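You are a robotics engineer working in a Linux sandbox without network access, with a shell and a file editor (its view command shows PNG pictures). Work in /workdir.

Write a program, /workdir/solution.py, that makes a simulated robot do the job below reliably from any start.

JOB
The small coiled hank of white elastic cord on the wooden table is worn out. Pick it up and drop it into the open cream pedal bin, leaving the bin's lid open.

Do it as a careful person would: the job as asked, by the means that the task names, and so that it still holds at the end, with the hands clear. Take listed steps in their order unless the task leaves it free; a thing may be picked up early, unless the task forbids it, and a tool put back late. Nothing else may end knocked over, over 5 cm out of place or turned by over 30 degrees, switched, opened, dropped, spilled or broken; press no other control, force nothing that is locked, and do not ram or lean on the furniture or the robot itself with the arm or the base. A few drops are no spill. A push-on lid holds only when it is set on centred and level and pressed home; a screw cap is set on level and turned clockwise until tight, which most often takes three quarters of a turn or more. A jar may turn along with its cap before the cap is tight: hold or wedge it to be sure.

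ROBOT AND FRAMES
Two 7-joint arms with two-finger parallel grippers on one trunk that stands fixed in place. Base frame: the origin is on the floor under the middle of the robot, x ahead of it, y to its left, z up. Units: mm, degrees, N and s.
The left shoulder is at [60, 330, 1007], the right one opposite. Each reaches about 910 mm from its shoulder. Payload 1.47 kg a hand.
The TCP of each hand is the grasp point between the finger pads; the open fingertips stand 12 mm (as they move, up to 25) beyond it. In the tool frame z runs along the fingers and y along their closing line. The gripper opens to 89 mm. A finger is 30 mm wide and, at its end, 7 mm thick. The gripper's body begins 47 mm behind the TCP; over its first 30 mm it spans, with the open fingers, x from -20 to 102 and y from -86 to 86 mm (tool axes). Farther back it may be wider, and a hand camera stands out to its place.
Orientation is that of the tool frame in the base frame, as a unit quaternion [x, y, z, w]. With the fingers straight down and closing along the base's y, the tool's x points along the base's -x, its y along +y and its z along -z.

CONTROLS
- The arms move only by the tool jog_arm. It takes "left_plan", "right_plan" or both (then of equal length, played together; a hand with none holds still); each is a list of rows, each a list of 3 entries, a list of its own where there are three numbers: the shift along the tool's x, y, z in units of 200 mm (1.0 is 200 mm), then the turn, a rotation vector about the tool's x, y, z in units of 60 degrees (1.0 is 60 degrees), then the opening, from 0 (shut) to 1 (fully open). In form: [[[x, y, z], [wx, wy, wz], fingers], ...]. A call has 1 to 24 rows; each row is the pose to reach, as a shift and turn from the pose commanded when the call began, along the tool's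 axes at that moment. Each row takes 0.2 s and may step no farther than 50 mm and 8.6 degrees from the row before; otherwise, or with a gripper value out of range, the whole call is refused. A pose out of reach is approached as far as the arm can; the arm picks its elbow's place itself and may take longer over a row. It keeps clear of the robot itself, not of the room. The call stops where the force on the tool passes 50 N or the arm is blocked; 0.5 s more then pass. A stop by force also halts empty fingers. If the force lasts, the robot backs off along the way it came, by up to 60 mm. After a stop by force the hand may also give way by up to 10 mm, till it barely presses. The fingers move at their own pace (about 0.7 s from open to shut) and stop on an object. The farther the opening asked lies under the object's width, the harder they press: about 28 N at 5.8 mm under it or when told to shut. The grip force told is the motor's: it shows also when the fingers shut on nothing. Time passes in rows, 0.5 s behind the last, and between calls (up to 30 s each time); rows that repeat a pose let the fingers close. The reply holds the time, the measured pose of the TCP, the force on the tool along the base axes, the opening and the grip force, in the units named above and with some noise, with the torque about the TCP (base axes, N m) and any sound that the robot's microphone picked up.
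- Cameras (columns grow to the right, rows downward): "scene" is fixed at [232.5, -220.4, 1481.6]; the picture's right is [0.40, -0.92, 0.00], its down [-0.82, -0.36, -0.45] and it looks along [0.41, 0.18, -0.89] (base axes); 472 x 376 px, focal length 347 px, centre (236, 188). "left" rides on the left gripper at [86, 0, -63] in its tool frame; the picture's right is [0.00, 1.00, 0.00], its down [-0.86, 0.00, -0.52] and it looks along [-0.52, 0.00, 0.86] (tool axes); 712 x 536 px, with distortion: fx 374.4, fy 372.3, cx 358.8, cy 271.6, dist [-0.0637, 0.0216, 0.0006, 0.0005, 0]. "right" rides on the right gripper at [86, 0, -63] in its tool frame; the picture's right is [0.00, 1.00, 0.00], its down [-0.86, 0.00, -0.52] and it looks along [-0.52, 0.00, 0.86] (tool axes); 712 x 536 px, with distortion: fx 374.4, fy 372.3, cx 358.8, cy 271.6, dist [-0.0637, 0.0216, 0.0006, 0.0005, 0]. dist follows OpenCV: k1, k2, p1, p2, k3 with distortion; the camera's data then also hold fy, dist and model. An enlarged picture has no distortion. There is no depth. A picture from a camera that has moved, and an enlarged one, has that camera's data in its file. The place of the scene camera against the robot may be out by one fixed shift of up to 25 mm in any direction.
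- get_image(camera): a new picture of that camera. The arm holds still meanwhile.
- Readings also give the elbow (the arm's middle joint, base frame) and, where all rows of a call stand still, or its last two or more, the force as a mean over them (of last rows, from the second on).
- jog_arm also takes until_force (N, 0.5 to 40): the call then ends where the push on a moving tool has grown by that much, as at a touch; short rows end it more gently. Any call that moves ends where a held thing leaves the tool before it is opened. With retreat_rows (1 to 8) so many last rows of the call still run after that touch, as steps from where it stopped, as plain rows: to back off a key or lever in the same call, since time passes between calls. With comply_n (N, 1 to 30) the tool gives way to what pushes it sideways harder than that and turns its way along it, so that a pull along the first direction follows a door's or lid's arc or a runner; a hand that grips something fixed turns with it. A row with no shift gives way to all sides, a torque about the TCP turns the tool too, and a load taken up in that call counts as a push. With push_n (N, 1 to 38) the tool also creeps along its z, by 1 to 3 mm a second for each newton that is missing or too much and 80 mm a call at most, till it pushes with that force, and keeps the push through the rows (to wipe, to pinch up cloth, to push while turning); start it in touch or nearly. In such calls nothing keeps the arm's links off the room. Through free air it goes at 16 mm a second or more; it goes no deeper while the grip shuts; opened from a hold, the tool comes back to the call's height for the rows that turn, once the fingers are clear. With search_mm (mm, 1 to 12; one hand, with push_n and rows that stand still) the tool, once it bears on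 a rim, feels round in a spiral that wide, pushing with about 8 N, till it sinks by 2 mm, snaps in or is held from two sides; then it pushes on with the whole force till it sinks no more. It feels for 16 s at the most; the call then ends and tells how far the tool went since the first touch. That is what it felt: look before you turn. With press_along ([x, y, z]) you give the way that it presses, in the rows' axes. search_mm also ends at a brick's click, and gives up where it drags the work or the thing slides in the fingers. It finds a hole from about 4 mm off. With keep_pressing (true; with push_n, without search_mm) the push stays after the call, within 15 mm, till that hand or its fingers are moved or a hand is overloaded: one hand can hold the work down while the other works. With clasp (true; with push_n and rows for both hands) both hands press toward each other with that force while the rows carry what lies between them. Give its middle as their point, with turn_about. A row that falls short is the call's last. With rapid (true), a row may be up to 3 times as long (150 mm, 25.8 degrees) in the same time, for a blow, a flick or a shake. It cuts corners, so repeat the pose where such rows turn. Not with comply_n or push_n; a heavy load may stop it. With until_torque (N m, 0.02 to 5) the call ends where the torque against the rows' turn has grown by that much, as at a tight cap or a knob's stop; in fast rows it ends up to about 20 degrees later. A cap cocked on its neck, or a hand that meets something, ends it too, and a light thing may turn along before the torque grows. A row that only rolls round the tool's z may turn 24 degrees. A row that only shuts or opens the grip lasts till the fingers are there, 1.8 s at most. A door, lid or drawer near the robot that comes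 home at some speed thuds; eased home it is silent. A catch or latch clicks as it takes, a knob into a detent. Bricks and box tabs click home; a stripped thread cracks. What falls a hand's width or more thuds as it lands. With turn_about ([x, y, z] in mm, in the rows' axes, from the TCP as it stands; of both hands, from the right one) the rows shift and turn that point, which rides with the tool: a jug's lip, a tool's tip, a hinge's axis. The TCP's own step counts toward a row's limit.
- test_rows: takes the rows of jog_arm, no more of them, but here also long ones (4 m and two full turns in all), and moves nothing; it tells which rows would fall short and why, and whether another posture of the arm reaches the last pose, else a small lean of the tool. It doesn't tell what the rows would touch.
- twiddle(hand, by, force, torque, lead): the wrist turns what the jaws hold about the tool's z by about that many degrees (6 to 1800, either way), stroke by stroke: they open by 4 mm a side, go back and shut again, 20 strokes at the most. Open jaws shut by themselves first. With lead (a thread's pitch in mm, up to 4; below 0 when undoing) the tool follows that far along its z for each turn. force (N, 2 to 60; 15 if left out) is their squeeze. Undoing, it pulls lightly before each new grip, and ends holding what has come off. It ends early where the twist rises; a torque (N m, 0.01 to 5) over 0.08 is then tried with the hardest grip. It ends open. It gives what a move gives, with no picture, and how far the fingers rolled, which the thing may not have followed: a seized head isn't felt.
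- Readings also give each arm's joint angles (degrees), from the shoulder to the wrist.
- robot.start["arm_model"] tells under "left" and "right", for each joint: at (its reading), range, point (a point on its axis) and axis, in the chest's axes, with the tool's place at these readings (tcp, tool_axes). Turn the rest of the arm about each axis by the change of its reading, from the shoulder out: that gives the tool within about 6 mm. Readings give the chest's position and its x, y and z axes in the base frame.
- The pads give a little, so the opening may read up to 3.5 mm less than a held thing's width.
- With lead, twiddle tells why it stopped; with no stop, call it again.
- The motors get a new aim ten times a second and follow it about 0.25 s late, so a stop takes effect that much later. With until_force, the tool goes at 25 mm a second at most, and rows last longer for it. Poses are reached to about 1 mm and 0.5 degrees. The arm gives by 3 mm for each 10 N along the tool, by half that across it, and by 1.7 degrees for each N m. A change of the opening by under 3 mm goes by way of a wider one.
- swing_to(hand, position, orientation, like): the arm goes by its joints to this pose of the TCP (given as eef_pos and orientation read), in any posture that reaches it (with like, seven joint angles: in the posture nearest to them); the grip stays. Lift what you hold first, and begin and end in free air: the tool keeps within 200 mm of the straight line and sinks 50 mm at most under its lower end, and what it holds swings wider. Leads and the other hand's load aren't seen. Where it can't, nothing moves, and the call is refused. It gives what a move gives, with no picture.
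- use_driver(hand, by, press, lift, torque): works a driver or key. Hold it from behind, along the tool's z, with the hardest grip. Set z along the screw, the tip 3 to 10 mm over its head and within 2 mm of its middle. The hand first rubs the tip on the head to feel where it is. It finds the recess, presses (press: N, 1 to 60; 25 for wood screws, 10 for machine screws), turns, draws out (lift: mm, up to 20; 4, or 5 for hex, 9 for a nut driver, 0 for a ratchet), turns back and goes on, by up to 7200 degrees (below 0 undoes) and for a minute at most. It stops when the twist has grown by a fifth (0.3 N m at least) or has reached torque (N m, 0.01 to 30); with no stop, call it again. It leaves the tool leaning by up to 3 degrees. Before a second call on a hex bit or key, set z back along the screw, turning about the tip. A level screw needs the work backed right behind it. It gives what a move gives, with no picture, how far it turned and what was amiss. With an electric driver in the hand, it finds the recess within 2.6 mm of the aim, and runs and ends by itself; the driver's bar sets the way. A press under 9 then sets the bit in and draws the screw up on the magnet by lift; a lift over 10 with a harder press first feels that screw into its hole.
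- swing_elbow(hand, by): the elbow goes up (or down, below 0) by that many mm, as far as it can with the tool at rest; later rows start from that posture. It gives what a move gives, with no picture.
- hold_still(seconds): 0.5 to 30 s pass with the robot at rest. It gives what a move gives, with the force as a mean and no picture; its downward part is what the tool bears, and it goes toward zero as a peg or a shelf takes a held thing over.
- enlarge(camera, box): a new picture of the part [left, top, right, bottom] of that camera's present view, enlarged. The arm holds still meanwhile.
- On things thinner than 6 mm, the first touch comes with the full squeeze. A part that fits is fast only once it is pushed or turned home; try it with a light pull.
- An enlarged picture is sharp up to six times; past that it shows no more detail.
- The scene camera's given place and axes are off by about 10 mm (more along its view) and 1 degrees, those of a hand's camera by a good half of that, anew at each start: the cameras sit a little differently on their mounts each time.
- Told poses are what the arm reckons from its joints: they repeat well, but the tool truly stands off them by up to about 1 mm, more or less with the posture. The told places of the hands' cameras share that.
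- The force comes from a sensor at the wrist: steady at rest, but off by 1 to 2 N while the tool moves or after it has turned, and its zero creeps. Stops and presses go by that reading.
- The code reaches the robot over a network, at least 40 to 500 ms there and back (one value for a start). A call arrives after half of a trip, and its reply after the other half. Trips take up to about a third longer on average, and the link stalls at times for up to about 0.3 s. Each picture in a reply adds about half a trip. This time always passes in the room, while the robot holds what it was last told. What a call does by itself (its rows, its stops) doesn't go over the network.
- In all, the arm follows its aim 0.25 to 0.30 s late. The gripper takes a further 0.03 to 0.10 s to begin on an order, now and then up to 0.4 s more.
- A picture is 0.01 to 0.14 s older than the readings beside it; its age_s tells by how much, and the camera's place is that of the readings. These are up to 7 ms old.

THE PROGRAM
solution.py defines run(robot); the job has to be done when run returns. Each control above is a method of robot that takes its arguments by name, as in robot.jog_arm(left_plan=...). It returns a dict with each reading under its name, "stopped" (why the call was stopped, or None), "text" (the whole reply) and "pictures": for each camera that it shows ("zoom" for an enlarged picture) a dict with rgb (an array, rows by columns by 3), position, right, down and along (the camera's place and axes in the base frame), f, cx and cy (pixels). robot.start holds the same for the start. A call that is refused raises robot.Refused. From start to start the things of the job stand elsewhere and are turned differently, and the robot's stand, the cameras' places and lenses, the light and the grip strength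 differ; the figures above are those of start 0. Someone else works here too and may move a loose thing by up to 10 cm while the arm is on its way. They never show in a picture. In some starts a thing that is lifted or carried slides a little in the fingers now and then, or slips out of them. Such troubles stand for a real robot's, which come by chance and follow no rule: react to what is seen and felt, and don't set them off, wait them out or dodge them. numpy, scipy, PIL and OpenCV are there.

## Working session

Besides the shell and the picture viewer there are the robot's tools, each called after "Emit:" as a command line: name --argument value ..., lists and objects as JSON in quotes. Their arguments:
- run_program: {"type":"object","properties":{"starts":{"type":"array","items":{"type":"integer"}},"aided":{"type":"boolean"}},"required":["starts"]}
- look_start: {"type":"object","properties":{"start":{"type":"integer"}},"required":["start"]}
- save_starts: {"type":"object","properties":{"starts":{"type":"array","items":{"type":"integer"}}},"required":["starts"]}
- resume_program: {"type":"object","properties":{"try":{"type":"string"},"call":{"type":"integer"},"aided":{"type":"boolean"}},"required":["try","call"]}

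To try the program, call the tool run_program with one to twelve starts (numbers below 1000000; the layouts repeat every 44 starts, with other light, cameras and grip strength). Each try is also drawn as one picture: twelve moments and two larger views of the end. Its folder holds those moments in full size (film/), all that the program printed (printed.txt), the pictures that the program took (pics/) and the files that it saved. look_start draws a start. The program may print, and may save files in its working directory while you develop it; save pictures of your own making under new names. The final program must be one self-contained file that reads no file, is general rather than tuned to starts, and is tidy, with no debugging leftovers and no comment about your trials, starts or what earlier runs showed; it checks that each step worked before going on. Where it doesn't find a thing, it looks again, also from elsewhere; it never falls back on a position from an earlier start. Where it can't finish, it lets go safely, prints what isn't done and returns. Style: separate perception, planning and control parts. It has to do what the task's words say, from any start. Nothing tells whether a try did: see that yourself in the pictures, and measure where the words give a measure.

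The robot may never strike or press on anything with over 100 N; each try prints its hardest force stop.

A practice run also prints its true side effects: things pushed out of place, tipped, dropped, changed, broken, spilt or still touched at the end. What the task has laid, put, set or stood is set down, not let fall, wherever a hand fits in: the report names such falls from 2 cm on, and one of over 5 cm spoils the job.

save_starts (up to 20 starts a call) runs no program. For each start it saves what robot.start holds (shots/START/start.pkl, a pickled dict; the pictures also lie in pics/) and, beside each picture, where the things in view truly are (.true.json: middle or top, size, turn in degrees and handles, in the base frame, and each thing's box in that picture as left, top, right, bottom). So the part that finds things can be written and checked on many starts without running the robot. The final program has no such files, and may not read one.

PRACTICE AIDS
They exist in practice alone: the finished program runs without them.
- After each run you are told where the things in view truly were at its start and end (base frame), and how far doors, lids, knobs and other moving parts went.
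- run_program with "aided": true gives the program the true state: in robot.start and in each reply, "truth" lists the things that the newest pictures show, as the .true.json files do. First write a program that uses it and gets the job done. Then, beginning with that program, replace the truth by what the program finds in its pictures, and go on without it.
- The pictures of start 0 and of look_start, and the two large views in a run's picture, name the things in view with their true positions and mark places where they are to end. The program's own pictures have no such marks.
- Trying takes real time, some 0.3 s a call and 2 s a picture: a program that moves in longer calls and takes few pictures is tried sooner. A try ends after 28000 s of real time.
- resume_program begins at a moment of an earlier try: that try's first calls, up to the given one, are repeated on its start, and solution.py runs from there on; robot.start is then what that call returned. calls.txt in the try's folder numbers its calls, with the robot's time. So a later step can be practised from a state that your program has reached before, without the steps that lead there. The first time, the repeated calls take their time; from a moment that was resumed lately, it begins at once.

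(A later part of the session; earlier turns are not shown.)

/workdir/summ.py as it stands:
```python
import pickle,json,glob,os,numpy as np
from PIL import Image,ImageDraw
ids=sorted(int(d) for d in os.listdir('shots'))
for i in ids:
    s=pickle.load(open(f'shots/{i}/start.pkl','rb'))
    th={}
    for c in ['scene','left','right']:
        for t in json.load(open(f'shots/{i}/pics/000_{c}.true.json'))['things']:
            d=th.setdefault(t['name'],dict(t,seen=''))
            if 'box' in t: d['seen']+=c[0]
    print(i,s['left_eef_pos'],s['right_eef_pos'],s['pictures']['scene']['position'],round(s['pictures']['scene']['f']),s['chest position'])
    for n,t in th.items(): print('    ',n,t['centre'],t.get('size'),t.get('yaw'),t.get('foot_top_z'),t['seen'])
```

Emit:
run_program --starts '[0,3,15,21,26,89,100,101,103,105,106,107]'

```text
start 0: the program ran to its end; ended at 210 s after 130 calls; force stops 0; side effects: none; picture: runs/056_start0/film.png
truly, at the start (base frame, mm): elastic cord hank middle [692.0, 70.0, 753.0], turned -63.0 degrees; pedal bin middle [522.0, -218.0, 172.0], turned -109.0 degrees; sponge middle [911.0, -515.0, 816.0]
truly, at the end (base frame, mm): elastic cord hank middle [573.0, -293.0, 26.0], turned -145.0 degrees; pedal bin middle [522.0, -218.0, 172.0], turned -109.0 degrees
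truly, parts that move: pedal bin lid turns from 0 (shut) to 94 (open) degrees: 94 at the start, 94 to 94 on the way, 94 at the end; left craft cupboard door turns from 0 (shut) to 108 (open) degrees: 0 at the start, 0 to 0 on the way, 0 at the end
Done: the hank lies in the bin.

start 3: the program ran to its end; ended at 129 s after 91 calls; force stops 0; side effects: none; picture: runs/056_start3/film.png
truly, at the start (base frame, mm): elastic cord hank middle [464.0, 632.0, 753.0], turned -26.0 degrees; pedal bin middle [581.0, -58.0, 172.0], turned 77.0 degrees; die press lever middle [584.0, 768.0, 881.0], turned to -0.0 degrees (shut 0.0, open 36.0)
truly, at the end (base frame, mm): elastic cord hank middle [617.0, -52.0, 27.0], turned 79.0 degrees; pedal bin middle [581.0, -58.0, 172.0], turned 77.0 degrees; die press lever middle [584.0, 768.0, 881.0], turned to -0.0 degrees (shut 0.0, open 36.0); tailor's chalk middle [338.0, 808.0, 753.0], turned -25.0 degrees
truly, parts that move: die press lever turns from 0 (shut) to 36 (open) degrees: -0 at the start, -0 to -0 on the way, -0 at the end; pedal bin lid turns from 0 (shut) to 94 (open) degrees: 94 at the start, 94 to 94 on the way, 94 at the end
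Done: the hank lies in the bin.

start 15: the program ran to its end; ended at 215 s after 129 calls; force stops 0; side effects: none; picture: runs/056_start15/film.png
truly, at the start (base frame, mm): elastic cord hank middle [452.0, 266.0, 753.0], turned 1.0 degrees; pedal bin middle [531.0, -401.0, 172.0], turned 128.0 degrees; cotton square middle [675.0, 34.0, 763.0], its own corners [[571.0, 136.0, 764.0], [569.0, -58.0, 763.0], [767.0, -61.0, 763.0], [768.0, 133.0, 763.0]], 100% lying open; wool pressing mat middle [680.0, 38.0, 756.0], turned -90.0 degrees; stiff felt square middle [715.0, 225.0, 751.0], turned -96.0 degrees; die press lever middle [756.0, 330.0, 881.0], turned to -0.0 degrees (shut 0.0, open 36.0); stiff felt square middle [783.0, 225.0, 751.0], turned -87.0 degrees
truly, at the end (base frame, mm): elastic cord hank middle [500.0, -451.0, 26.0], turned 134.0 degrees; pedal bin middle [531.0, -401.0, 172.0], turned 128.0 degrees; tailor's chalk middle [611.0, 532.0, 753.0], turned -70.0 degrees
truly, parts that move: die press lever turns from 0 (shut) to 36 (open) degrees: -0 at the start, -0 to -0 on the way, -0 at the end; pedal bin lid turns from 0 (shut) to 94 (open) degrees: 94 at the start, 94 to 94 on the way, 94 at the end; left craft cupboard door turns from 0 (shut) to 108 (open) degrees: 0 at the start, 0 to 0 on the way, 0 at the end; pedal turns from 0 (shut) to 6 (open) degrees: -0 at the start, -0 to -0 on the way, -0 at the end
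Done: the hank lies in the bin.

start 21: the program ran to its end; ended at 126 s after 84 calls; force stops 0; side effects: none; picture: runs/056_start21/film.png
truly, at the start (base frame, mm): elastic cord hank middle [737.0, 348.0, 753.0], turned -48.0 degrees; pedal bin middle [433.0, -171.0, 172.0], turned -109.0 degrees
truly, at the end (base frame, mm): elastic cord hank middle [434.0, -97.0, 27.0], turned 19.0 degrees; pedal bin middle [433.0, -171.0, 172.0], turned -109.0 degrees
truly, parts that move: die press lever turns from 0 (shut) to 36 (open) degrees: -0 at the start, -0 to -0 on the way, -0 at the end; pedal bin lid turns from 0 (shut) to 94 (open) degrees: 94 at the start, 94 to 94 on the way, 94 at the end; pedal turns from 0 (shut) to 6 (open) degrees: -0 at the start, -0 to -0 on the way, -0 at the end
Done: the hank lies in the bin.

start 26: the program ran to its end; ended at 209 s after 131 calls; force stops 0; side effects: none; picture: runs/056_start26/film.png
truly, at the start (base frame, mm): elastic cord hank middle [597.0, 297.0, 753.0], turned -68.0 degrees; pedal bin middle [562.0, -303.0, 172.0], turned -84.0 degrees; sponge middle [1008.0, -220.0, 816.0]; cotton square middle [775.0, 134.0, 763.0], its own corners [[671.0, 235.0, 764.0], [669.0, 42.0, 763.0], [867.0, 39.0, 763.0], [868.0, 232.0, 763.0]], 100% lying open; wool pressing mat middle [780.0, 138.0, 756.0], turned -90.0 degrees
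truly, at the end (base frame, mm): elastic cord hank middle [619.0, -378.0, 26.0], turned 99.0 degrees; pedal bin middle [562.0, -303.0, 172.0], turned -84.0 degrees
truly, parts that move: die press lever turns from 0 (shut) to 36 (open) degrees: -0 at the start, -0 to -0 on the way, -0 at the end; pedal bin lid turns from 0 (shut) to 94 (open) degrees: 94 at the start, 94 to 94 on the way, 94 at the end; left craft cupboard door turns from 0 (shut) to 108 (open) degrees: 0 at the start, 0 to 0 on the way, 0 at the end
Done: the hank lies in the bin.

start 89: the program ran to its end; ended at 267 s after 180 calls; force stops 0; side effects: none; picture: runs/056_start89/film.png
truly, at the start (base frame, mm): elastic cord hank middle [675.0, 309.0, 753.0], turned -128.0 degrees; pedal bin middle [340.0, -431.0, 172.0], turned 28.0 degrees; cotton square middle [775.0, 34.0, 763.0], its own corners [[671.0, 136.0, 764.0], [669.0, -58.0, 763.0], [867.0, -61.0, 763.0], [868.0, 133.0, 763.0]], 100% lying open; wool pressing mat middle [780.0, 38.0, 756.0], turned -90.0 degrees; stiff felt square middle [815.0, 225.0, 751.0], turned -96.0 degrees
truly, at the end (base frame, mm): elastic cord hank middle [370.0, -423.0, 26.0], turned -115.0 degrees; pedal bin middle [340.0, -431.0, 172.0], turned 28.0 degrees
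truly, parts that move: die press lever turns from 0 (shut) to 36 (open) degrees: -0 at the start, -0 to -0 on the way, -0 at the end; pedal bin lid turns from 0 (shut) to 94 (open) degrees: 94 at the start, 94 to 94 on the way, 94 at the end; pedal turns from 0 (shut) to 6 (open) degrees: -0 at the start, -0 to -0 on the way, -0 at the end
Done: the hank lies in the bin.

start 100: the program ran to its end; ended at 174 s after 123 calls; force stops 0; side effects: none; picture: runs/056_start100/film.png
truly, at the start (base frame, mm): elastic cord hank middle [821.0, 285.0, 753.0], turned -13.0 degrees; pedal bin middle [416.0, -187.0, 172.0], turned -79.0 degrees
truly, at the end (base frame, mm): elastic cord hank middle [450.0, -192.0, 27.0], turned 99.0 degrees; pedal bin middle [416.0, -187.0, 172.0], turned -79.0 degrees
truly, parts that move: pedal bin lid turns from 0 (shut) to 94 (open) degrees: 94 at the start, 94 to 94 on the way, 94 at the end
Done: the hank lies in the bin.

start 101: the program ran to its end; ended at 262 s after 150 calls; force stops 0; side effects: none; picture: runs/056_start101/film.png
truly, at the start (base frame, mm): elastic cord hank middle [759.0, 61.0, 753.0], turned 98.0 degrees; pedal bin middle [729.0, -303.0, 172.0], turned 151.0 degrees
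truly, at the end (base frame, mm): elastic cord hank middle [743.0, -338.0, 27.0], turned 179.0 degrees; pedal bin middle [729.0, -303.0, 172.0], turned 151.0 degrees
truly, parts that move: pedal bin lid turns from 0 (shut) to 94 (open) degrees: 93.6 at the start, 93.6 to 93.6 on the way, 93.6 at the end; left craft cupboard door turns from 0 (shut) to 108 (open) degrees: -0 at the start, -0 to -0 on the way, -0 at the end; pedal turns from 0 (shut) to 6 (open) degrees: -0 at the start, -0 to -0 on the way, -0 at the end
Done: the hank lies in the bin.

start 103: the program ran to its end; ended at 283 s after 163 calls; force stops 0; side effects: elastic hank was dropped, not set down; picture: runs/056_start103/film.png
truly, at the start (base frame, mm): elastic cord hank middle [452.0, 266.0, 753.0], turned 1.0 degrees; pedal bin middle [531.0, -401.0, 172.0], turned 128.0 degrees; cotton square middle [675.0, 34.0, 763.0], its own corners [[571.0, 135.0, 764.0], [569.0, -58.0, 763.0], [766.0, -61.0, 763.0], [768.0, 133.0, 763.0]], 100% lying open; wool pressing mat middle [680.0, 38.0, 756.0], turned -90.0 degrees; stiff felt square middle [715.0, 225.0, 751.0], turned -96.0 degrees; stiff felt square middle [783.0, 225.0, 751.0], turned -87.0 degrees; stiff felt square middle [851.0, 225.0, 751.0], turned -78.0 degrees
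truly, at the end (base frame, mm): elastic cord hank middle [499.0, -421.0, 27.0], turned -31.0 degrees; pedal bin middle [531.0, -401.0, 172.0], turned 128.0 degrees; tailor's chalk middle [611.0, 532.0, 753.0], turned -70.0 degrees
truly, parts that move: die press lever turns from 0 (shut) to 36 (open) degrees: -0 at the start, -0 to -0 on the way, -0 at the end; pedal bin lid turns from 0 (shut) to 94 (open) degrees: 94 at the start, 94 to 94 on the way, 94 at the end; left craft cupboard door turns from 0 (shut) to 108 (open) degrees: 0 at the start, 0 to 0 on the way, 0 at the end
Done: the hank lies in the bin.

start 105: the program ran to its end; ended at 186 s after 130 calls; force stops 0; side effects: none; picture: runs/056_start105/film.png
truly, at the start (base frame, mm): elastic cord hank middle [906.0, 287.0, 753.0], turned -4.0 degrees; pedal bin middle [465.0, -297.0, 172.0], turned 87.0 degrees
truly, at the end (base frame, mm): elastic cord hank middle [462.0, -277.0, 27.0], turned 92.0 degrees; pedal bin middle [465.0, -297.0, 172.0], turned 87.0 degrees
truly, parts that move: pedal bin lid turns from 0 (shut) to 94 (open) degrees: 94 at the start, 94 to 94 on the way, 94 at the end; left craft cupboard door turns from 0 (shut) to 108 (open) degrees: 0 at the start, 0 to 0 on the way, 0 at the end
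Done: the hank lies in the bin.

start 106: the program ran to its end; ended at 199 s after 110 calls; force stops 0; side effects: none; picture: runs/056_start106/film.png
truly, at the start (base frame, mm): elastic cord hank middle [791.0, 227.0, 753.0], turned 121.0 degrees; pedal bin middle [397.0, 86.0, 172.0], turned 10.0 degrees
truly, at the end (base frame, mm): elastic cord hank middle [446.0, 57.0, 27.0], turned -97.0 degrees; pedal bin middle [397.0, 86.0, 172.0], turned 10.0 degrees
truly, parts that move: pedal bin lid turns from 0 (shut) to 94 (open) degrees: 94 at the start, 94 to 94 on the way, 94 at the end; pedal turns from 0 (shut) to 6 (open) degrees: -0 at the start, -0 to -0 on the way, -0 at the end
Done: the hank lies in the bin.

start 107: the program ran to its end; ended at 253 s after 154 calls; force stops 0; side effects: none; picture: runs/056_start107/film.png
truly, at the start (base frame, mm): elastic cord hank middle [798.0, 105.0, 753.0], turned 140.0 degrees; pedal bin middle [560.0, -130.0, 172.0], turned 112.0 degrees
truly, at the end (base frame, mm): elastic cord hank middle [571.0, -150.0, 26.0], turned -159.0 degrees; pedal bin middle [560.0, -130.0, 172.0], turned 112.0 degrees
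truly, parts that move: pedal bin lid turns from 0 (shut) to 94 (open) degrees: 94 at the start, 94 to 94 on the way, 94 at the end; pedal turns from 0 (shut) to 6 (open) degrees: -0 at the start, -0 to -0 on the way, -0 at the end
Done: the hank lies in the bin.
```

```bash
cd /workdir; python dev/summ.py 56; grep -h -B1 "^  dash" runs/056_*/trace.txt | grep jog_arm | cut -c1-230
```

```text
056_start0 surveys 8 
     689,71,750 l c0.47 h-90 t5 z423 t30 PICKFAIL 
     749,100,750 l>r c0.61 h54 t15 z792 t15 pinch 25.2/8.1 
     730,15,752 r c0.24 h30 t15 z380 t0 pinch 25.2/8.1 LEFT@[519.5, -220.3, 519.8] DROPFAIL band+
056_start3 surveys 6 
     463,632,751 l c0.43 h120 t0 z423 t0 pinch 26.9/8.1 LEFT@[584.9, -58.7, 633.2] DROPFAIL band+
056_start15 surveys 7 
     447,269,752 r c0.42 h-24 t5 z380 t5 PICKFAIL 
     393,192,751 r c0.21 h-6 t0 z380 t5 pinch 25.2/9.6 LEFT@[399.9, 194.9, 822.6] PICKFAIL 
     387,232,753 r c0.20 h12 t5 z380 t5 pinch 25.9/7.5 band+ ok
056_start21 surveys 5 
     734,348,748 l c0.16 h-78 t0 z380 t0 PICKFAIL 
     646,326,749 l c0.13 h-66 t0 z380 t0 pinch 25.1/8.2 band+ ok
056_start26 surveys 8 
     601,299,753 l>r c0.39 h78 t0 z795 t0 pinch 27.0/9.7 LEFT@[489.9, 79.7, 821.2] 
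     522,145,752 r c0.07 h54 t0 z380 t0 pinch 25.8/10.0 LEFT@[552.4, -298.7, 666.3] DROPFAIL band+
056_start89 surveys 8 
     677,308,754 l>r c0.39 h30 t35 z796 t35 pinch 25.3/8.1 LEFT@[582.5, 186.9, 816.4] 
     602,212,752 r c0.24 h42 t15 z380 t0 pinch 25.3/7.6 LEFT@[419.9, -194.1, 787.3] DROPFAIL 
     409,-44,756 r c0.15 h66 t0 z380 t0 pinch 25.6/8.0 band+ ok
056_start100 surveys 7 
     818,285,750 l>l c0.34 h-36 t15 z792 t15 pinch 24.8/7.7 LEFT@[800.2, 255.0, 811.5] 
     787,244,754 l c0.30 h48 t10 z380 t0 pinch 25.2/7.9 LEFT@[408.3, -176.2, 662.9] LEFT@[408.7, -176.0, 663.0] DROPFAIL band+
056_start101 surveys 9 
     757,61,749 r>r c0.52 h66 t30 z791 t30 PICKFAIL 
     821,104,749 l>r c0.46 h12 t25 z791 t25 pinch 26.1/7.6 LEFT@[648.0, -19.9, 813.4] 
     676,-28,754 r c0.37 h90 t0 z380 t20 pinch 25.2/6.4 band+ ok
056_start103 surveys 11 
     452,261,755 r c0.41 h-24 t0 z380 t5 PICKFAIL 
     398,238,753 r c0.24 h-6 t0 z380 t5 pinch 25.3/7.0 LEFT@[509.0, -68.5, 817.3] LEFT@[509.0, -68.5, 817.4] DROPFAIL band- cord- notinbin 
     498,-44,753 r c0.49 h138 t5 z423 t0 pinch 25.3/7.5 LEFT@[530.6, -412.2, 664.2] DROPFAIL band+
056_start105 surveys 7 
     907,286,749 l>r c0.63 h-30 t45 z791 t45 pinch 24.8/8.0 
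     657,91,752 r c0.24 h36 t5 z380 t35 pinch 25.6/7.9 LEFT@[441.4, -306.2, 605.8] DROPFAIL band+
056_start106 surveys 5 
     792,226,754 l>l c0.51 h-78 t20 z796 t20 pinch 25.1/7.9 
     652,111,748 l c0.27 h-12 t5 z380 t5 pinch 25.1/8.0 band+ ok
056_start107 surveys 6 
     799,103,750 l>l c0.64 h-66 t25 z792 t25 pinch 25.4/7.6 
     689,122,754 l c0.30 h-24 t0 z423 t15 pinch 25.7/6.1 LEFT@[691.6, 121.8, 821.8] PICKFAIL 
     688,121,754 l c0.31 h-6 t5 z423 t15 pinch 25.4/6.5 band+ ok
    #109 t178.1 jog_arm right n4 [516.7, -219.8, 665.7] ask 22.9 gap 25.2 gf 7.2 F [-0.3, 0.0, 0.0] el [ 268. -279. 1214.]  
    #103 t144.7 jog_arm left n4 [408.3, -176.2, 662.9] ask 22.8 gap 22.1 gf 0.0 F [0.0, 0.3, -0.4] el [ 211.  108. 1135.] stopped in row 4 (left hand): the held thing left the tool; the comman ['heard: thud']
    #141 t246.2 jog_arm right n3 [708.0, -294.7, 660.8] ask 22.4 gap 24.9 gf 5.4 F [-0.1, 0.0, 0.5] el [ 334. -338. 1123.]  
    #144 t249.9 jog_arm right n4 [530.6, -412.2, 664.2] ask 22.4 gap 22.4 gf 0.1 F [0.4, 0.3, 0.4] el [ 281. -320. 1206.] stopped in row 4 (right hand): the held thing left the tool; the comma ['heard: thud, thud']
    #109 t159.2 jog_arm right n5 [446.7, -299.3, 664.0] ask 22.4 gap 25.2 gf 6.9 F [0.0, -0.1, 0.1] el [ 249. -360. 1235.]  
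    #101 t181.7 jog_arm left n4 [400.8, 91.6, 664.0] ask 21.9 gap 25.1 gf 7.9 F [0.0, -0.1, -0.1] el [ 217.  214. 1232.]  
    #145 t235.3 jog_arm left n4 [561.6, -129.2, 664.1] ask 22.0 gap 25.4 gf 6.4 F [0.2, 0.2, 0.0] el [ 254.  130. 1111.]  
    #120 t200.2 jog_arm right n4 [523.6, -389.4, 664.9] ask 22.9 gap 25.9 gf 7.1 F [-0.1, -0.3, -0.1] el [ 274. -289. 1209.]  
    #75 t111.8 jog_arm left n4 [426.2, -160.4, 663.7] ask 22.7 gap 25.1 gf 7.9 F [0.2, 0.1, -0.3] el [ 241.  132. 1135.]  
    #112 t179.0 jog_arm right n4 [552.4, -298.7, 666.3] ask 23.7 gap 27.0 gf 0.1 F [0.0, 0.4, -0.1] el [ 282. -308. 1204.] stopped in row 4 (right hand): the held thing left the tool; the comma ['heard: thud']
    #69 t95.4 jog_arm left n4 [576.1, -52.7, 668.1] ask 23.8 gap 26.9 gf 7.3 F [-0.3, -0.2, 0.2] el [ 312.  207. 1106.]  
    #120 t178.3 jog_arm right n5 [419.9, -194.1, 787.3] ask 21.8 gap 21.6 gf 0.1 F [-2.7, -7.5, -7.8] el [ 130. -300. 1295.] stopped in row 3 (right hand): the held thing left the tool; the comma 
    #171 t252.2 jog_arm right n5 [346.8, -420.0, 664.6] ask 22.3 gap 25.3 gf 8.0 F [0.4, -0.3, -0.4] el [ 220. -364. 1256.]  
```

```bash
cd /workdir && ls && wc -l src/*.py && cat build.sh && ls runs | tail -30
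```

```text
build.sh
dev
kin.py
mont.py
pics
runs
shots
solution.py
src
start0
summ.py
view
  118 src/0_head.py
   79 src/a_view.py
   24 src/b_stereo.py
   89 src/c_hank.py
   75 src/d_bin.py
  108 src/e_terrain.py
  295 src/p_plan.py
  164 src/r_arm.py
  225 src/s_job.py
 1177 total
#!/bin/sh
cd /workdir
cat src/*.py > solution.py
[ "$1" = dbg ] && cat dev/dbg.py >> solution.py
[ -n "$2" ] && cat "$2" >> solution.py
python -m py_compile solution.py && rm -rf __pycache__ && wc -l solution.py
053_start26
053_start3
053_start89
054_start101
054_start103
054_start21
055_start100
055_start102
055_start104
055_start11
055_start2
055_start20
055_start23
055_start4
055_start6
055_start67
055_start8
055_start9
056_start0
056_start100
056_start101
056_start103
056_start105
056_start106
056_start107
056_start15
056_start21
056_start26
056_start3
056_start89
```

```bash
cd /workdir && sed -n 1,600p src/s_job.py
```

```text
class Job:
    """The steps of the job, each one checked, and what has been learnt about the room."""
    MOST_ATTEMPTS = 20
    MOST_RELAYS = 3

    def __init__(self, robot):
        self.robot = robot
        self.arms = {hand: Arm(robot, hand) for hand in SHOULDERS}
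        self.clouds, self.terrain, self.bin, self.empty_bin = {}, None, None, None
        self.table_height = USUAL_TABLE_HEIGHT
        self.hand, self.place = None, None  # the hand whose turn it is, and where the hank is expected
        self.relays, self.misses = 0, []

    def do(self):
        for arm in self.arms.values():
            arm.set_gap(OPEN_GAP)
            arm.rise()
        self.find_bin()
        for _ in range(self.MOST_ATTEMPTS):
            hank, plan = self.choose_plan()
            if hank is None or self.attempt(hank, plan):
                return
        raise Halt("the hank could not be held all the way to the bin")

    def choose_plan(self):
        """The hank and a plan for it, after a fresh look at the whole room if need be; neither if it is in the bin."""
        for afresh in (False, True):
            if afresh:
                self.clouds, self.terrain = {}, None
                self.find_bin()
            hank = self.look_for_hank()
            if hank is None:
                return None, None
            self.terrain = Terrain(self.clouds.values(), self.bin, self.table_height)
            missed = [pose for lie, pose in self.misses if lie.lies_as(hank, 10)]
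            for tight_spot in (None, hank.centre):
                self.terrain.tight_spot = tight_spot
                plan = plan_job(hank, self.terrain, self.hand, missed, self.relays < self.MOST_RELAYS)
                if plan:
                    return hank, plan
        raise Halt("neither hand has a free way to the hank and on to the bin")

    def attempt(self, hank, plan):
        """Carry out the plan as far as it works; tell whether the hank ended in the bin."""
        if plan.hand != self.hand:
            self.survey(plan.hand, hank.centre)
        arm, self.hand = self.arms[plan.hand], plan.hand
        if not self.pick_up(arm, hank, plan.poses[0]):
            self.misses.append((hank, plan.poses[0]))
            return False
        if plan.next_hand is None:
            return self.drop(arm, plan)
        self.relay(arm, plan.poses)
        self.hand, self.place, self.relays = plan.next_hand, arm.pose.tip, self.relays + 1
        return False

    def park(self, but=None):
        for hand, arm in self.arms.items():
            if hand != but:
                arm.park(self.terrain)

    def scene(self):
        return View(self.robot.get_image(camera="scene")["pictures"]["scene"])

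    def survey(self, hand, target):
        """Take a stereo pair from above the target; return its last view and its surface points."""
        self.park(but=hand)
        arm, (first_pose, second_pose) = self.arms[hand], stereo_poses(hand, target)
        arm.rise(self.terrain)
        if not arm.swing(first_pose):
            raise Halt(f"the {hand} hand was stopped on its way to look")
        first = arm.look()
        if not arm.follow([second_pose]):
            raise Halt(f"the {hand} hand was stopped while it looked")
        second = arm.look()
        first.shift = second.shift
        points = stereo_points(first, second)
        self.clouds[(hand, *np.round(target[:2] / 100))] = points  # a new look at a place replaces the old one
        return second, points

    def find_bin(self):
        """Check from above what looks like the bin to the scene camera, then search the whole floor ahead."""
        self.park()
        for place in bin_mouths(self.scene(), WORK_MIDDLE, WORK_RADIUS, 0.3)[:3] + SEARCH_PLACES:
            for _ in range(2):
                view, points = self.survey(nearest_hand(place), place)
                found = (confirm_bin(mouth, points) for mouth in bin_mouths(view, place, 400, 0.5))
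                self.bin = next(filter(None, found), None)
                if self.bin is None:
                    break
                if span(self.bin.centre, place) < 100:
                    self.empty_bin = self.look_into_bin()
                    return
                place = self.bin.centre
        raise Halt("the open bin was not found")

    def likely_places(self):
        """Where to look for the hank and with which hand, in turn; ends early if it shows in the bin."""
        if self.place is not None:
            yield self.hand, self.place
            if self.shows_in_bin():
                return
        self.park()
        scene = self.scene()
        for spot in pink_spots(scene, at_height(WORK_MIDDLE, self.table_height), WORK_RADIUS, 6):
            hank = find_hank(enlarged(self.robot, "scene", scene, spot), spot, 40)
            if hank:
                yield nearest_hand(hank.centre), hank.centre
        for place in SEARCH_PLACES:
            yield nearest_hand(place), place
        raise Halt("the hank was found neither on the table nor in the bin")

    def look_for_hank(self):
        """The hank, with a hand standing above it, or None if it already lies in the bin."""
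        for hand, place in self.likely_places():
            hank = self.survey_hank(hand, at_height(place, self.table_height))
            if hank and span(hank.centre, place) > 100:
                hank = self.survey_hank(hand, hank.centre)
            if hank:
                if self.terrain is None:
                    self.survey(hand, 0.6 * hank.centre + 0.2 * (SHOULDERS[hand] + self.bin.centre))
                self.hand, self.place = hand, hank.centre
                return hank
        return None

    def survey_hank(self, hand, place):
        """The hank near this place, or None; the first look at it also measures the table's height."""
        view, points = self.survey(hand, place)
        if self.terrain is not None:
            return hank_on_ground(view, levelled(points, self.table_height), place)
        hank = hank_on_ground(view, points, place)
        if hank:
            self.table_height = table_level(points, hank)
        return hank

    def pick_up(self, arm, hank, start):
        """Grasp the hank in the orientation of `start` and lift it; on failure the hand ends open, over the table."""
        def goal(height=0.0):
            return grasp_pose(hank, start.heading, start.tilt).raised(height)

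        def sighted(height, tolerance):
            again = find_hank(arm.look(), at_height(hank.centre, height), 40)
            return again if again and again.lies_as(hank, tolerance) else None

        way, expected_ground = plan_travel(arm.hand, arm.pose, goal(CARRY_HEIGHT), self.terrain), hank.ground
        if not (way and arm.follow(way) and (hank := sighted(hank.centre[2], 25))):
            return False
        above = goal(CARRY_HEIGHT)
        ground = arm.touch_down() if arm.follow([above]) else None
        if ground is not None and (hank := sighted(ground + HANK_THICKNESS / 2, 14)):
            above = goal(CARRY_HEIGHT)
            if arm.pinch(goal(), hank.width(start.heading + 90)):
                self.table_height += ground - expected_ground
                if arm.follow([above]) and arm.holds():
                    return True
        arm.set_gap(OPEN_GAP)
        arm.follow([above])
        return False

    def set_down(self, arm):
        """Lay what the hand still holds on the table below it and come up again with open fingers."""
        above = arm.pose
        if arm.holds():
            arm.touch_down()
        arm.set_gap(OPEN_GAP)
        arm.follow([above])

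    def relay(self, arm, poses):
        if not arm.follow(poses[1:]):
            arm.follow(way_back(poses, arm.pose))
        self.set_down(arm)

    def drop(self, arm, plan):
        """Carry the hank to the bin and let it go low over the mouth; tell whether it shows in there.

        The floor is out of reach, so it is crossed briskly: should the hank slip there, it flies on into the bin.
        """
        poses, (halt, arrival) = plan.poses, plan.crossing
        legs = (lambda: arm.follow(poses[1:halt + 1]), lambda: arm.dash(poses[halt:arrival + 1]),
                lambda: self.bin_still_there(arm) and arm.follow(poses[arrival + 1:]))
        if all(leg() and arm.holds() for leg in legs):
            arm.set_gap(OPEN_GAP)
            landed = band_shows_in(self.bin, self.bin_bottom(arm))
            arm.follow(way_back(poses[arrival:], arm.pose))
            return landed or self.shows_in_bin()
        if arm.holds():
            arm.follow(way_back(poses, arm.pose))
            self.set_down(arm)
            self.find_bin()
        else:
            arm.set_gap(OPEN_GAP)
        return False

    def bin_still_there(self, arm):
        for look, tolerance in ((lambda: arm.look(at_rest=False), 25), (self.scene, 45)):
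            mouths = bin_mouths(look(), self.bin.centre, 150, 0.4)
            if mouths:
                return span(mouths[0], self.bin.centre) < tolerance
        return False

    def bin_bottom(self, arm):
        return enlarged(self.robot, arm.hand, arm.look(), level_grid(self.bin.bottom, BIN_RADIUS, BIN_RADIUS))

    def look_into_bin(self):
        hand = nearest_hand(self.bin.centre)
        self.survey(hand, self.bin.centre)
        return self.bin_bottom(self.arms[hand])

    def shows_in_bin(self):
        """Whether the hank shows from above, by its band or, if the pedal's bar hides that, by its white cord."""
        view = self.look_into_bin()
        return band_shows_in(self.bin, view) or cord_has_come_into(self.bin, self.empty_bin, view)


def run(robot):
    job = Job(robot)
    try:
        job.do()
        print("Done: the hank lies in the bin.")
    except (Halt, robot.Refused) as reason:
        print(f"Not done: putting the hank into the bin, because {reason}.")
    try:
        job.park()
    except (Halt, robot.Refused) as reason:
        print(f"Not done: parking the hands, because {reason}.")
```

```bash
cd /workdir && cat src/0_head.py src/a_view.py src/b_stereo.py src/c_hank.py src/d_bin.py
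```

```text
"""Pick up the hank of elastic cord and drop it into the open pedal bin.

Perception finds the hank, the bin and the relief of the room in the pictures. Planning chooses the
hand, the grasp and the way to the bin. Control moves the arms and checks every step.
Lengths are in mm and angles in degrees, in the robot's base frame unless said otherwise.
"""
from dataclasses import dataclass, replace

import cv2
import numpy as np
from scipy import ndimage
from scipy.spatial import cKDTree
from scipy.spatial.transform import Rotation

# The hank lying flat, about its middle: a loop and a cut tail, tied by a pink band.
HANK_OUTLINE = np.array([
    (-14.6, -6.1), (-2.5, -11.9), (-2.9, -6.7), (-2.2, 0.5), (2.5, -2.9), (7.9, -4.6), (10.6, -3.7), (14.6, 4.6),
    (13.0, 8.0), (8.9, 10.6), (4.0, 11.9), (-0.8, 10.9), (-2.8, 7.7), (-5.3, 6.2), (-5.3, 3.5), (-9.8, 1.1)])
HANK_BAND = np.array([-2.5, 3.8])
HANK_THICKNESS = 7.0
TAIL_NORMAL = 62.0  # closing along this direction lays one pad flat on the cut tail

BIN_RADIUS = 125.0
BIN_HEIGHT = 345.0
BIN_BOTTOM = 25.0
LID_OFFSET = 148.0  # from the bin's axis to the middle of the upright lid
LID_LEVEL = 474.0
USUAL_TABLE_HEIGHT = 750.0  # only aims the first look

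SHOULDERS = {"left": np.array([60.0, 330.0, 1007.0]), "right": np.array([60.0, -330.0, 1007.0])}
SIDES = {"left": 1, "right": -1}
FULL_GAP = 88.9
OPEN_GAP = 55.0
FINGER_WIDTH = 30.0
TIP_OPEN = 22.3  # fingertips beyond the TCP at OPEN_GAP
TIP_SHUT = 25.4  # and when shut on the hank
UP = np.array([0.0, 0.0, 1.0])


# ------------------------------------------------------------------------------------------------ geometry

def wrap(angle, period=360.0):
    return (angle + period / 2) % period - period / 2


def level(angle):
    """Horizontal unit vectors at these angles from the x axis."""
    angle = np.radians(angle)
    return np.stack([np.cos(angle), np.sin(angle), np.zeros_like(angle)], -1)


def bearing(origin, target):
    offset = np.asarray(target) - origin
    return np.degrees(np.arctan2(offset[..., 1], offset[..., 0]))


def span(a, b):
    """Horizontal distance."""
    return np.linalg.norm(np.asarray(a)[..., :2] - np.asarray(b)[..., :2], axis=-1)


def at_height(point, z):
    return np.array([point[0], point[1], z], float)


def tip_beyond(gap):
    """How far the fingertips stand beyond the TCP at this gap."""
    return np.interp(gap, (25, OPEN_GAP), (TIP_SHUT, TIP_OPEN))


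def level_grid(centre, half, step):
    """A square of points on the level of `centre`, with x along the columns and y along the rows."""
    offsets = np.arange(-round(half / step), round(half / step) + 1) * step
    x, y = np.meshgrid(centre[0] + offsets, centre[1] + offsets)
    return np.stack([x, y, np.full(x.shape, float(centre[2]))], -1)


@dataclass
class Frame:
    """An origin and its axes, as columns; that of a tool has the TCP as its origin."""
    origin: np.ndarray
    axes: np.ndarray

    @property
    def inverse(self):
        return Frame(-self.origin @ self.axes, self.axes.T)

    def carry(self, points):
        return self.origin + np.asarray(points, float) @ self.axes.T

    def then(self, inner):
        return Frame(self.carry(inner.origin), self.axes @ inner.axes)


@dataclass
class Pose:
    """A tool pose with a level closing line, or an array of them.

    The fingers end at `tip` when shut and lean from straight down by `tilt` toward `heading`, the camera's side.
    """
    tip: np.ndarray
    heading: float
    tilt: float

    @property
    def axes(self):
        ahead, tilt = level(self.heading), np.radians(self.tilt)[..., None]
        x, z = ahead * np.cos(tilt) + UP * np.sin(tilt), ahead * np.sin(tilt) - UP * np.cos(tilt)
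        return np.stack([x, np.cross(z, x), z], -1)

    @property
    def frame(self):
        return Frame(self.tip - TIP_SHUT * self.axes[..., 2], self.axes)

    def raised(self, by):
        return replace(self, tip=self.tip + by * UP)


# ---------------------------------------------------------------------------------------------- perception

class View:
    """A picture with its camera. A hand camera's view also has the tool's frame, its gap and its mounting error."""

    def __init__(self, picture, tool=None, gap=OPEN_GAP, shift=(0.0, 0.0, 0.0)):
        self.rgb = np.ascontiguousarray(picture["rgb"])
        self.axes = np.array([picture["right"], picture["down"], picture["along"]], float)
        self.frame = Frame(np.array(picture["position"], float), self.axes.T)  # as told
        self.focal = np.array([picture["f"], picture.get("fy", picture["f"])], float)
        self.centre = np.array([picture["cx"], picture["cy"]], float)
        self.dist = np.array(picture.get("dist", np.zeros(5)), float)
        self.size = np.array(self.rgb.shape[1::-1])
        self.tool, self.gap, self.shift = tool, gap, np.array(shift, float)

    @property
    def origin(self):
        return self.frame.carry(self.shift)

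    def project(self, points):
        """Pixels of base-frame points, far outside the picture for those behind or beside the lens."""
        local = (np.asarray(points, float) - self.origin) @ self.axes.T
        depth = np.maximum(local[..., 2], 1e-6)
        x, y = local[..., 0] / depth, local[..., 1] / depth
        r2 = x * x + y * y
        k1, k2, p1, p2, k3 = self.dist
        gain = 1 + r2 * (k1 + r2 * (k2 + r2 * k3))
        u = x * gain + 2 * p1 * x * y + p2 * (r2 + 2 * x * x)
        v = y * gain + 2 * p2 * x * y + p1 * (r2 + 2 * y * y)
        return np.where((r2 < 4)[..., None], np.stack([u, v], -1) * self.focal + self.centre, -1e4)

    def sample(self, image, points):
        """Values of an image of this view at a two-dimensional array of base-frame points."""
        return cv2.remap(image, self.project(points).astype(np.float32), None, cv2.INTER_LINEAR,
                         borderMode=cv2.BORDER_REPLICATE)

    def colours(self, points):
        return self.sample(self.rgb.astype(np.float32), points)

    def shows(self, points, margin=1.5):
        """Which of a two-dimensional array of points lie in the picture and not behind the camera's own fingers."""
        mask = np.zeros(self.rgb.shape[:2], np.uint8)
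        mask[2:-2, 2:-2] = 255
        if self.tool is not None:
            inner, half = self.gap / 2 - margin, FINGER_WIDTH / 2 + margin
            end = tip_beyond(self.gap) + margin
            section = [(inner, end), (inner + 8 + 2 * margin, end), (inner + 16 + 2 * margin, -6),
                       (inner + 45, -30), (inner, -30)]
            for side in (1, -1):
                corners = self.tool.carry([(x, side * y, z) for x in (half, -half) for y, z in section])
                cv2.fillConvexPoly(mask, cv2.convexHull(self.project(corners).astype(np.int32)), 0)
        return self.sample(mask, points) == 255


def mounting_error(views):
    """How far a hand camera sits from its told place, along the picture's axes, or None if that isn't clear.

    It is the shift that best lays the outline of the opened fingertips on their dark image in these views.
    """
    view = views[-1]
    brightest = np.max([np.log(other.rgb.mean(2, dtype=np.float32) + 10) for other in views], axis=0)
    brightest = cv2.GaussianBlur(brightest, (0, 0), 1.0)
    pad, back, front = OPEN_GAP / 2, OPEN_GAP / 2 + 7.5, 12.0
    edges = np.array([((x, pad, TIP_OPEN - 0.5), (0, -1, 0)) for x in np.linspace(-11, 9, 6)]
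                     + [((front, y, TIP_OPEN), (0.7, 0, 0.7)) for y in np.linspace(pad + 2.5, back - 1, 6)]
                     + [((front, back, z), (0, 1, 0)) for z in np.linspace(TIP_OPEN - 11, TIP_OPEN - 2, 4)])
    points, outward = np.concatenate([edges, edges * (1, -1, 1)]).transpose(1, 0, 2)
    shift, contrast = np.zeros(3), 0.0
    for reach, step, depth in ((18, 1.2, 1.2), (1.5, 0.25, 0.6)):
        offsets = np.arange(-reach, reach + step / 2, step)
        shifts = shift + np.stack(np.meshgrid(offsets, offsets, offsets), -1).reshape(-1, 3)
        moved = ((shifts - view.shift) @ view.axes)[:, None]
        outside, inside = (view.sample(brightest, view.tool.carry(points + way * outward) - moved)
                           for way in (depth, -depth))
        contrasts = np.minimum(outside - inside, 1.3).mean(1)
        shift, contrast = shifts[contrasts.argmax()], contrasts.max()
    return shift if contrast > 0.3 else None


def stereo_points(first, second):
    """Surface points from two views of a hand camera that moved to its right between them."""
    base = np.linalg.norm(second.origin - first.origin)
    right = (second.origin - first.origin) / base
    down = np.cross(first.axes[2], right)
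    down /= np.linalg.norm(down)
    focal, (width, height), reach = first.focal[0], first.size, 144
    u, v = np.meshgrid(np.arange(width + reach, dtype=np.float32), np.arange(height, dtype=np.float32))
    rays = np.stack([u - reach - width / 2, v - height / 2, np.full_like(u, focal)], -1) / focal
    rays = rays @ np.array([right, down, np.cross(right, down)])
    pair = [cv2.GaussianBlur(view.colours(view.origin + rays), (0, 0), 0.8) for view in (first, second)]
    matcher = cv2.StereoSGBM_create(0, reach, 7, P1=600, P2=5000, disp12MaxDiff=1, preFilterCap=31, uniquenessRatio=12,
                                    speckleWindowSize=250, speckleRange=1, mode=cv2.STEREO_SGBM_MODE_HH)
    disparity = matcher.compute(*(image.astype(np.uint8) for image in pair)).astype(np.float32) / 16
    points = first.origin + rays * (focal * base / np.maximum(disparity, 1))[..., None]

    # Blank surfaces match anywhere, so only matches whose fine detail agrees are kept.
    a, b = (grey - cv2.GaussianBlur(grey, (0, 0), 4) for grey in (image.mean(2) for image in pair))
    b = cv2.remap(b, u - disparity, v, cv2.INTER_LINEAR)
    ab, aa, bb = (cv2.blur(product, (13, 13)) for product in (a * b, a * a, b * b))
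    alike = ab > 0.6 * np.sqrt(np.abs(aa * bb))
    return points[(disparity > 4) & alike & first.shows(points, margin=3) & second.shows(points, margin=3)]


def turned(shape, yaw, side):
    return shape[..., :1] * level(yaw) + side * shape[..., 1:] * level(yaw + 90)


@dataclass
class Hank:
    centre: np.ndarray
    yaw: float
    side: int  # 1 the usual way up, -1 turned over
    score: float = 0.0
    surroundings: np.ndarray = None  # surface points round it; None for bare table

    @property
    def outline(self):
        return self.centre + turned(HANK_OUTLINE, self.yaw, self.side)

    @property
    def ground(self):
        return self.centre[2] - HANK_THICKNESS / 2

    def relief(self, places):
        """How far the surface at these places near the hank stands above the ground that it lies on."""
        if self.surroundings is None:
            return np.zeros(places.shape[:-1])
        nearest = cKDTree(self.surroundings[:, :2]).query(places[..., :2], k=15)[1]
        return np.median(self.surroundings[nearest, 2], axis=-1) - self.ground

    def width(self, direction):
        return float(np.ptp(self.outline @ level(direction)))

    def lies_as(self, other, distance):
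        return (span(self.centre, other.centre) < distance and self.side == other.side
                and abs(wrap(self.yaw - other.yaw)) < 15)


def pink_spots(view, around, radius, count, least_strength=0.03):
    """Places on the level of `around` where a spot of the band's size is pinker than all that surrounds it."""
    step = max(radius / 400, 0.6)
    grid = level_grid(around, radius, step)
    red, green, blue = np.log(view.colours(grid) + 15).transpose(2, 0, 1)
    pink = cv2.GaussianBlur(red + blue - 2 * green, (0, 0), 1.5 / step)
    reach = round(10 / step)
    ring = cv2.circle(np.zeros((2 * reach + 1,) * 2, np.uint8), (reach, reach), reach, 1)
    strength = (pink - cv2.dilate(pink, ring)) * (view.shows(grid) & (span(grid, around) < radius))
    peaks = (strength == ndimage.maximum_filter(strength, 3 * reach)) & (strength > least_strength)
    return grid[peaks][np.argsort(-strength[peaks])[:count]]


def fit_hank(view, spot):
    """Best pose of the hank's outline round a pink spot.

    The score is the share of the outline's pattern that colour and texture explain, whatever the hank lies on.
    """
    step, slack = 0.5, 7
    grid = level_grid(spot, 27, step)
    colours = view.colours(grid)
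    log = np.log(cv2.GaussianBlur(colours, (0, 0), 1.2) + 15)
    detail = np.abs(np.log(colours[..., 1] + 15) - log[..., 1])
    features = np.dstack([log, np.sqrt(cv2.GaussianBlur(detail, (0, 0), 1.5))])
    used = (span(grid, spot) > 4.5) & (span(grid, spot) < 27) & view.shows(grid)
    if used.sum() < 4000:
        return Hank(spot, 0.0, 1)
    samples = features[used] - features[used].mean(0)
    spread, directions = np.linalg.eigh(samples.T @ samples / len(samples))
    planes = np.zeros((5, *used.shape), np.float32)
    planes[:4, used] = (samples @ directions / np.sqrt(spread + 2e-5)).T
    planes[4] = used
    middle = len(used) // 2 - slack

    def fit(yaw, side):
        pattern = np.zeros((2 * middle + 1,) * 2, np.float32)
        corners = turned(HANK_OUTLINE - HANK_BAND, yaw, side)[:, :2] / step + middle
        cv2.fillPoly(pattern, [np.round(corners * 16).astype(np.int32)], 1.0, shift=4)
        means = np.array([cv2.matchTemplate(plane, pattern, cv2.TM_CCORR) for plane in planes]) / len(samples)
        scores = (means[:4] ** 2).sum(0) / np.maximum(means[4] * (1 - means[4]), 0.06)
        row, column = np.unravel_index(scores.argmax(), scores.shape)
        band = spot + step * np.array([column - slack, row - slack, 0])
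        return Hank(band - turned(HANK_BAND, yaw, side), yaw, side, float(scores.max()))

    best = max((fit(yaw, side) for yaw in range(0, 360, 12) for side in (1, -1)), key=lambda hank: hank.score)
    return max((fit(best.yaw + turn, best.side) for turn in range(-8, 9, 2)), key=lambda hank: hank.score)


def find_hank(view, around, radius, least_score=0.55):
    """The hank within `radius` of `around`, lying on that level, or None."""
    fits = [fit_hank(view, spot) for spot in pink_spots(view, around, radius, 4)]
    return max((hank for hank in fits if hank.score > least_score), key=lambda hank: hank.score, default=None)


@dataclass
class Bin:
    centre: np.ndarray  # the middle of the rim
    lid_side: float = None  # bearing of the upright lid from there; None where furniture hides it

    @property
    def rim(self):
        return self.centre + BIN_RADIUS * level(np.arange(0, 360, 3.0))

    @property
    def bottom(self):
        return at_height(self.centre, BIN_BOTTOM + HANK_THICKNESS / 2)

    @property
    def lid_edge(self):
        if self.lid_side is None:
            return np.empty((0, 3))
        turn = np.radians(np.arange(-20, 201, 3))[:, None]
        middle = at_height(self.centre + LID_OFFSET * level(self.lid_side), LID_LEVEL)
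        return middle + BIN_RADIUS * (np.cos(turn) * level(self.lid_side + 90) + np.sin(turn) * UP)


def bin_mouths(view, around, radius, least_score):
    """Middles of dark discs as wide and as high as the bin's mouth, the most convincing first."""
    step, pad = 4.0, 40
    grid = level_grid(at_height(around, BIN_HEIGHT), radius + pad * step, step)
    shown = view.shows(grid)
    light = np.log(cv2.GaussianBlur(view.colours(grid).mean(2), (0, 0), 0.7) + 8)
    dark = np.clip((np.log(np.percentile(view.rgb, 85)) - light - 0.7) / 0.6, 0, 1)

    def beside(image, angle, distance):
        x, y = pad + np.round(level(angle)[:2] * distance / step).astype(int)
        return image[y:y + len(image) - 2 * pad, x:x + len(image) - 2 * pad]

    total, count = 0.0, 0
    for angle in np.arange(0, 360, 7.5):
        inside = np.max([beside(light, angle, BIN_RADIUS - inset) for inset in (14, 24)], axis=0)
        outside = np.max([beside(light, angle, BIN_RADIUS + outset) for outset in (-2, 2, 8)], axis=0)
        visible = beside(shown, angle, BIN_RADIUS - 24) & beside(shown, angle, BIN_RADIUS + 8)
        total = total + visible * np.clip((outside - inside) / 0.7, 0, 1) * beside(dark, angle, BIN_RADIUS - 19)
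        count = count + visible
    scores = cv2.GaussianBlur(total / np.maximum(count, 30), (0, 0), 0.8)
    peaks = (scores == ndimage.maximum_filter(scores, 41)) & (scores > least_score)
    return list(grid[pad:-pad, pad:-pad][peaks][np.argsort(-scores[peaks])])


def confirm_bin(centre, points):
    """The bin with its lid's side, if the surface points show a raised rim round this mouth."""
    near = points[span(points, centre) < 2 * BIN_RADIUS]
    on_rim = (np.abs(span(near, centre) - BIN_RADIUS) < 25) & (np.abs(near[:, 2] - BIN_HEIGHT) < 60)
    if on_rim.sum() < 300:
        return None
    weights = (1, 1, 0.4)
    raised = cKDTree(near[near[:, 2] > BIN_HEIGHT + 50] * weights)

    def support(option):
        return np.clip(1 - raised.query(option.lid_edge * weights)[0] / 40, 0, 1).mean()

    best = max((Bin(centre, float(side)) for side in range(0, 360, 3)), key=support)
    return best if support(best) > 0.4 else Bin(centre)


def band_shows_in(bin_, view):
    return len(pink_spots(view, bin_.bottom, BIN_RADIUS, 1, least_strength=0.18)) > 0


def cord_has_come_into(bin_, before, after):
    """Whether something bright has appeared on the bin's bottom between two views from one place."""
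    grid = level_grid(bin_.bottom, BIN_RADIUS, 1.0)
    old, new = (cv2.GaussianBlur(np.log(view.colours(grid).mean(2) + 8), (0, 0), 1.0) for view in (before, after))
    inside = (span(grid, bin_.bottom) < BIN_RADIUS - 5) & before.shows(grid) & after.shows(grid)
    gain = new - cv2.dilate(old, np.ones((5, 5))) - np.median(new - old)
    return np.count_nonzero(inside & (gain > 0.2)) > 12
```

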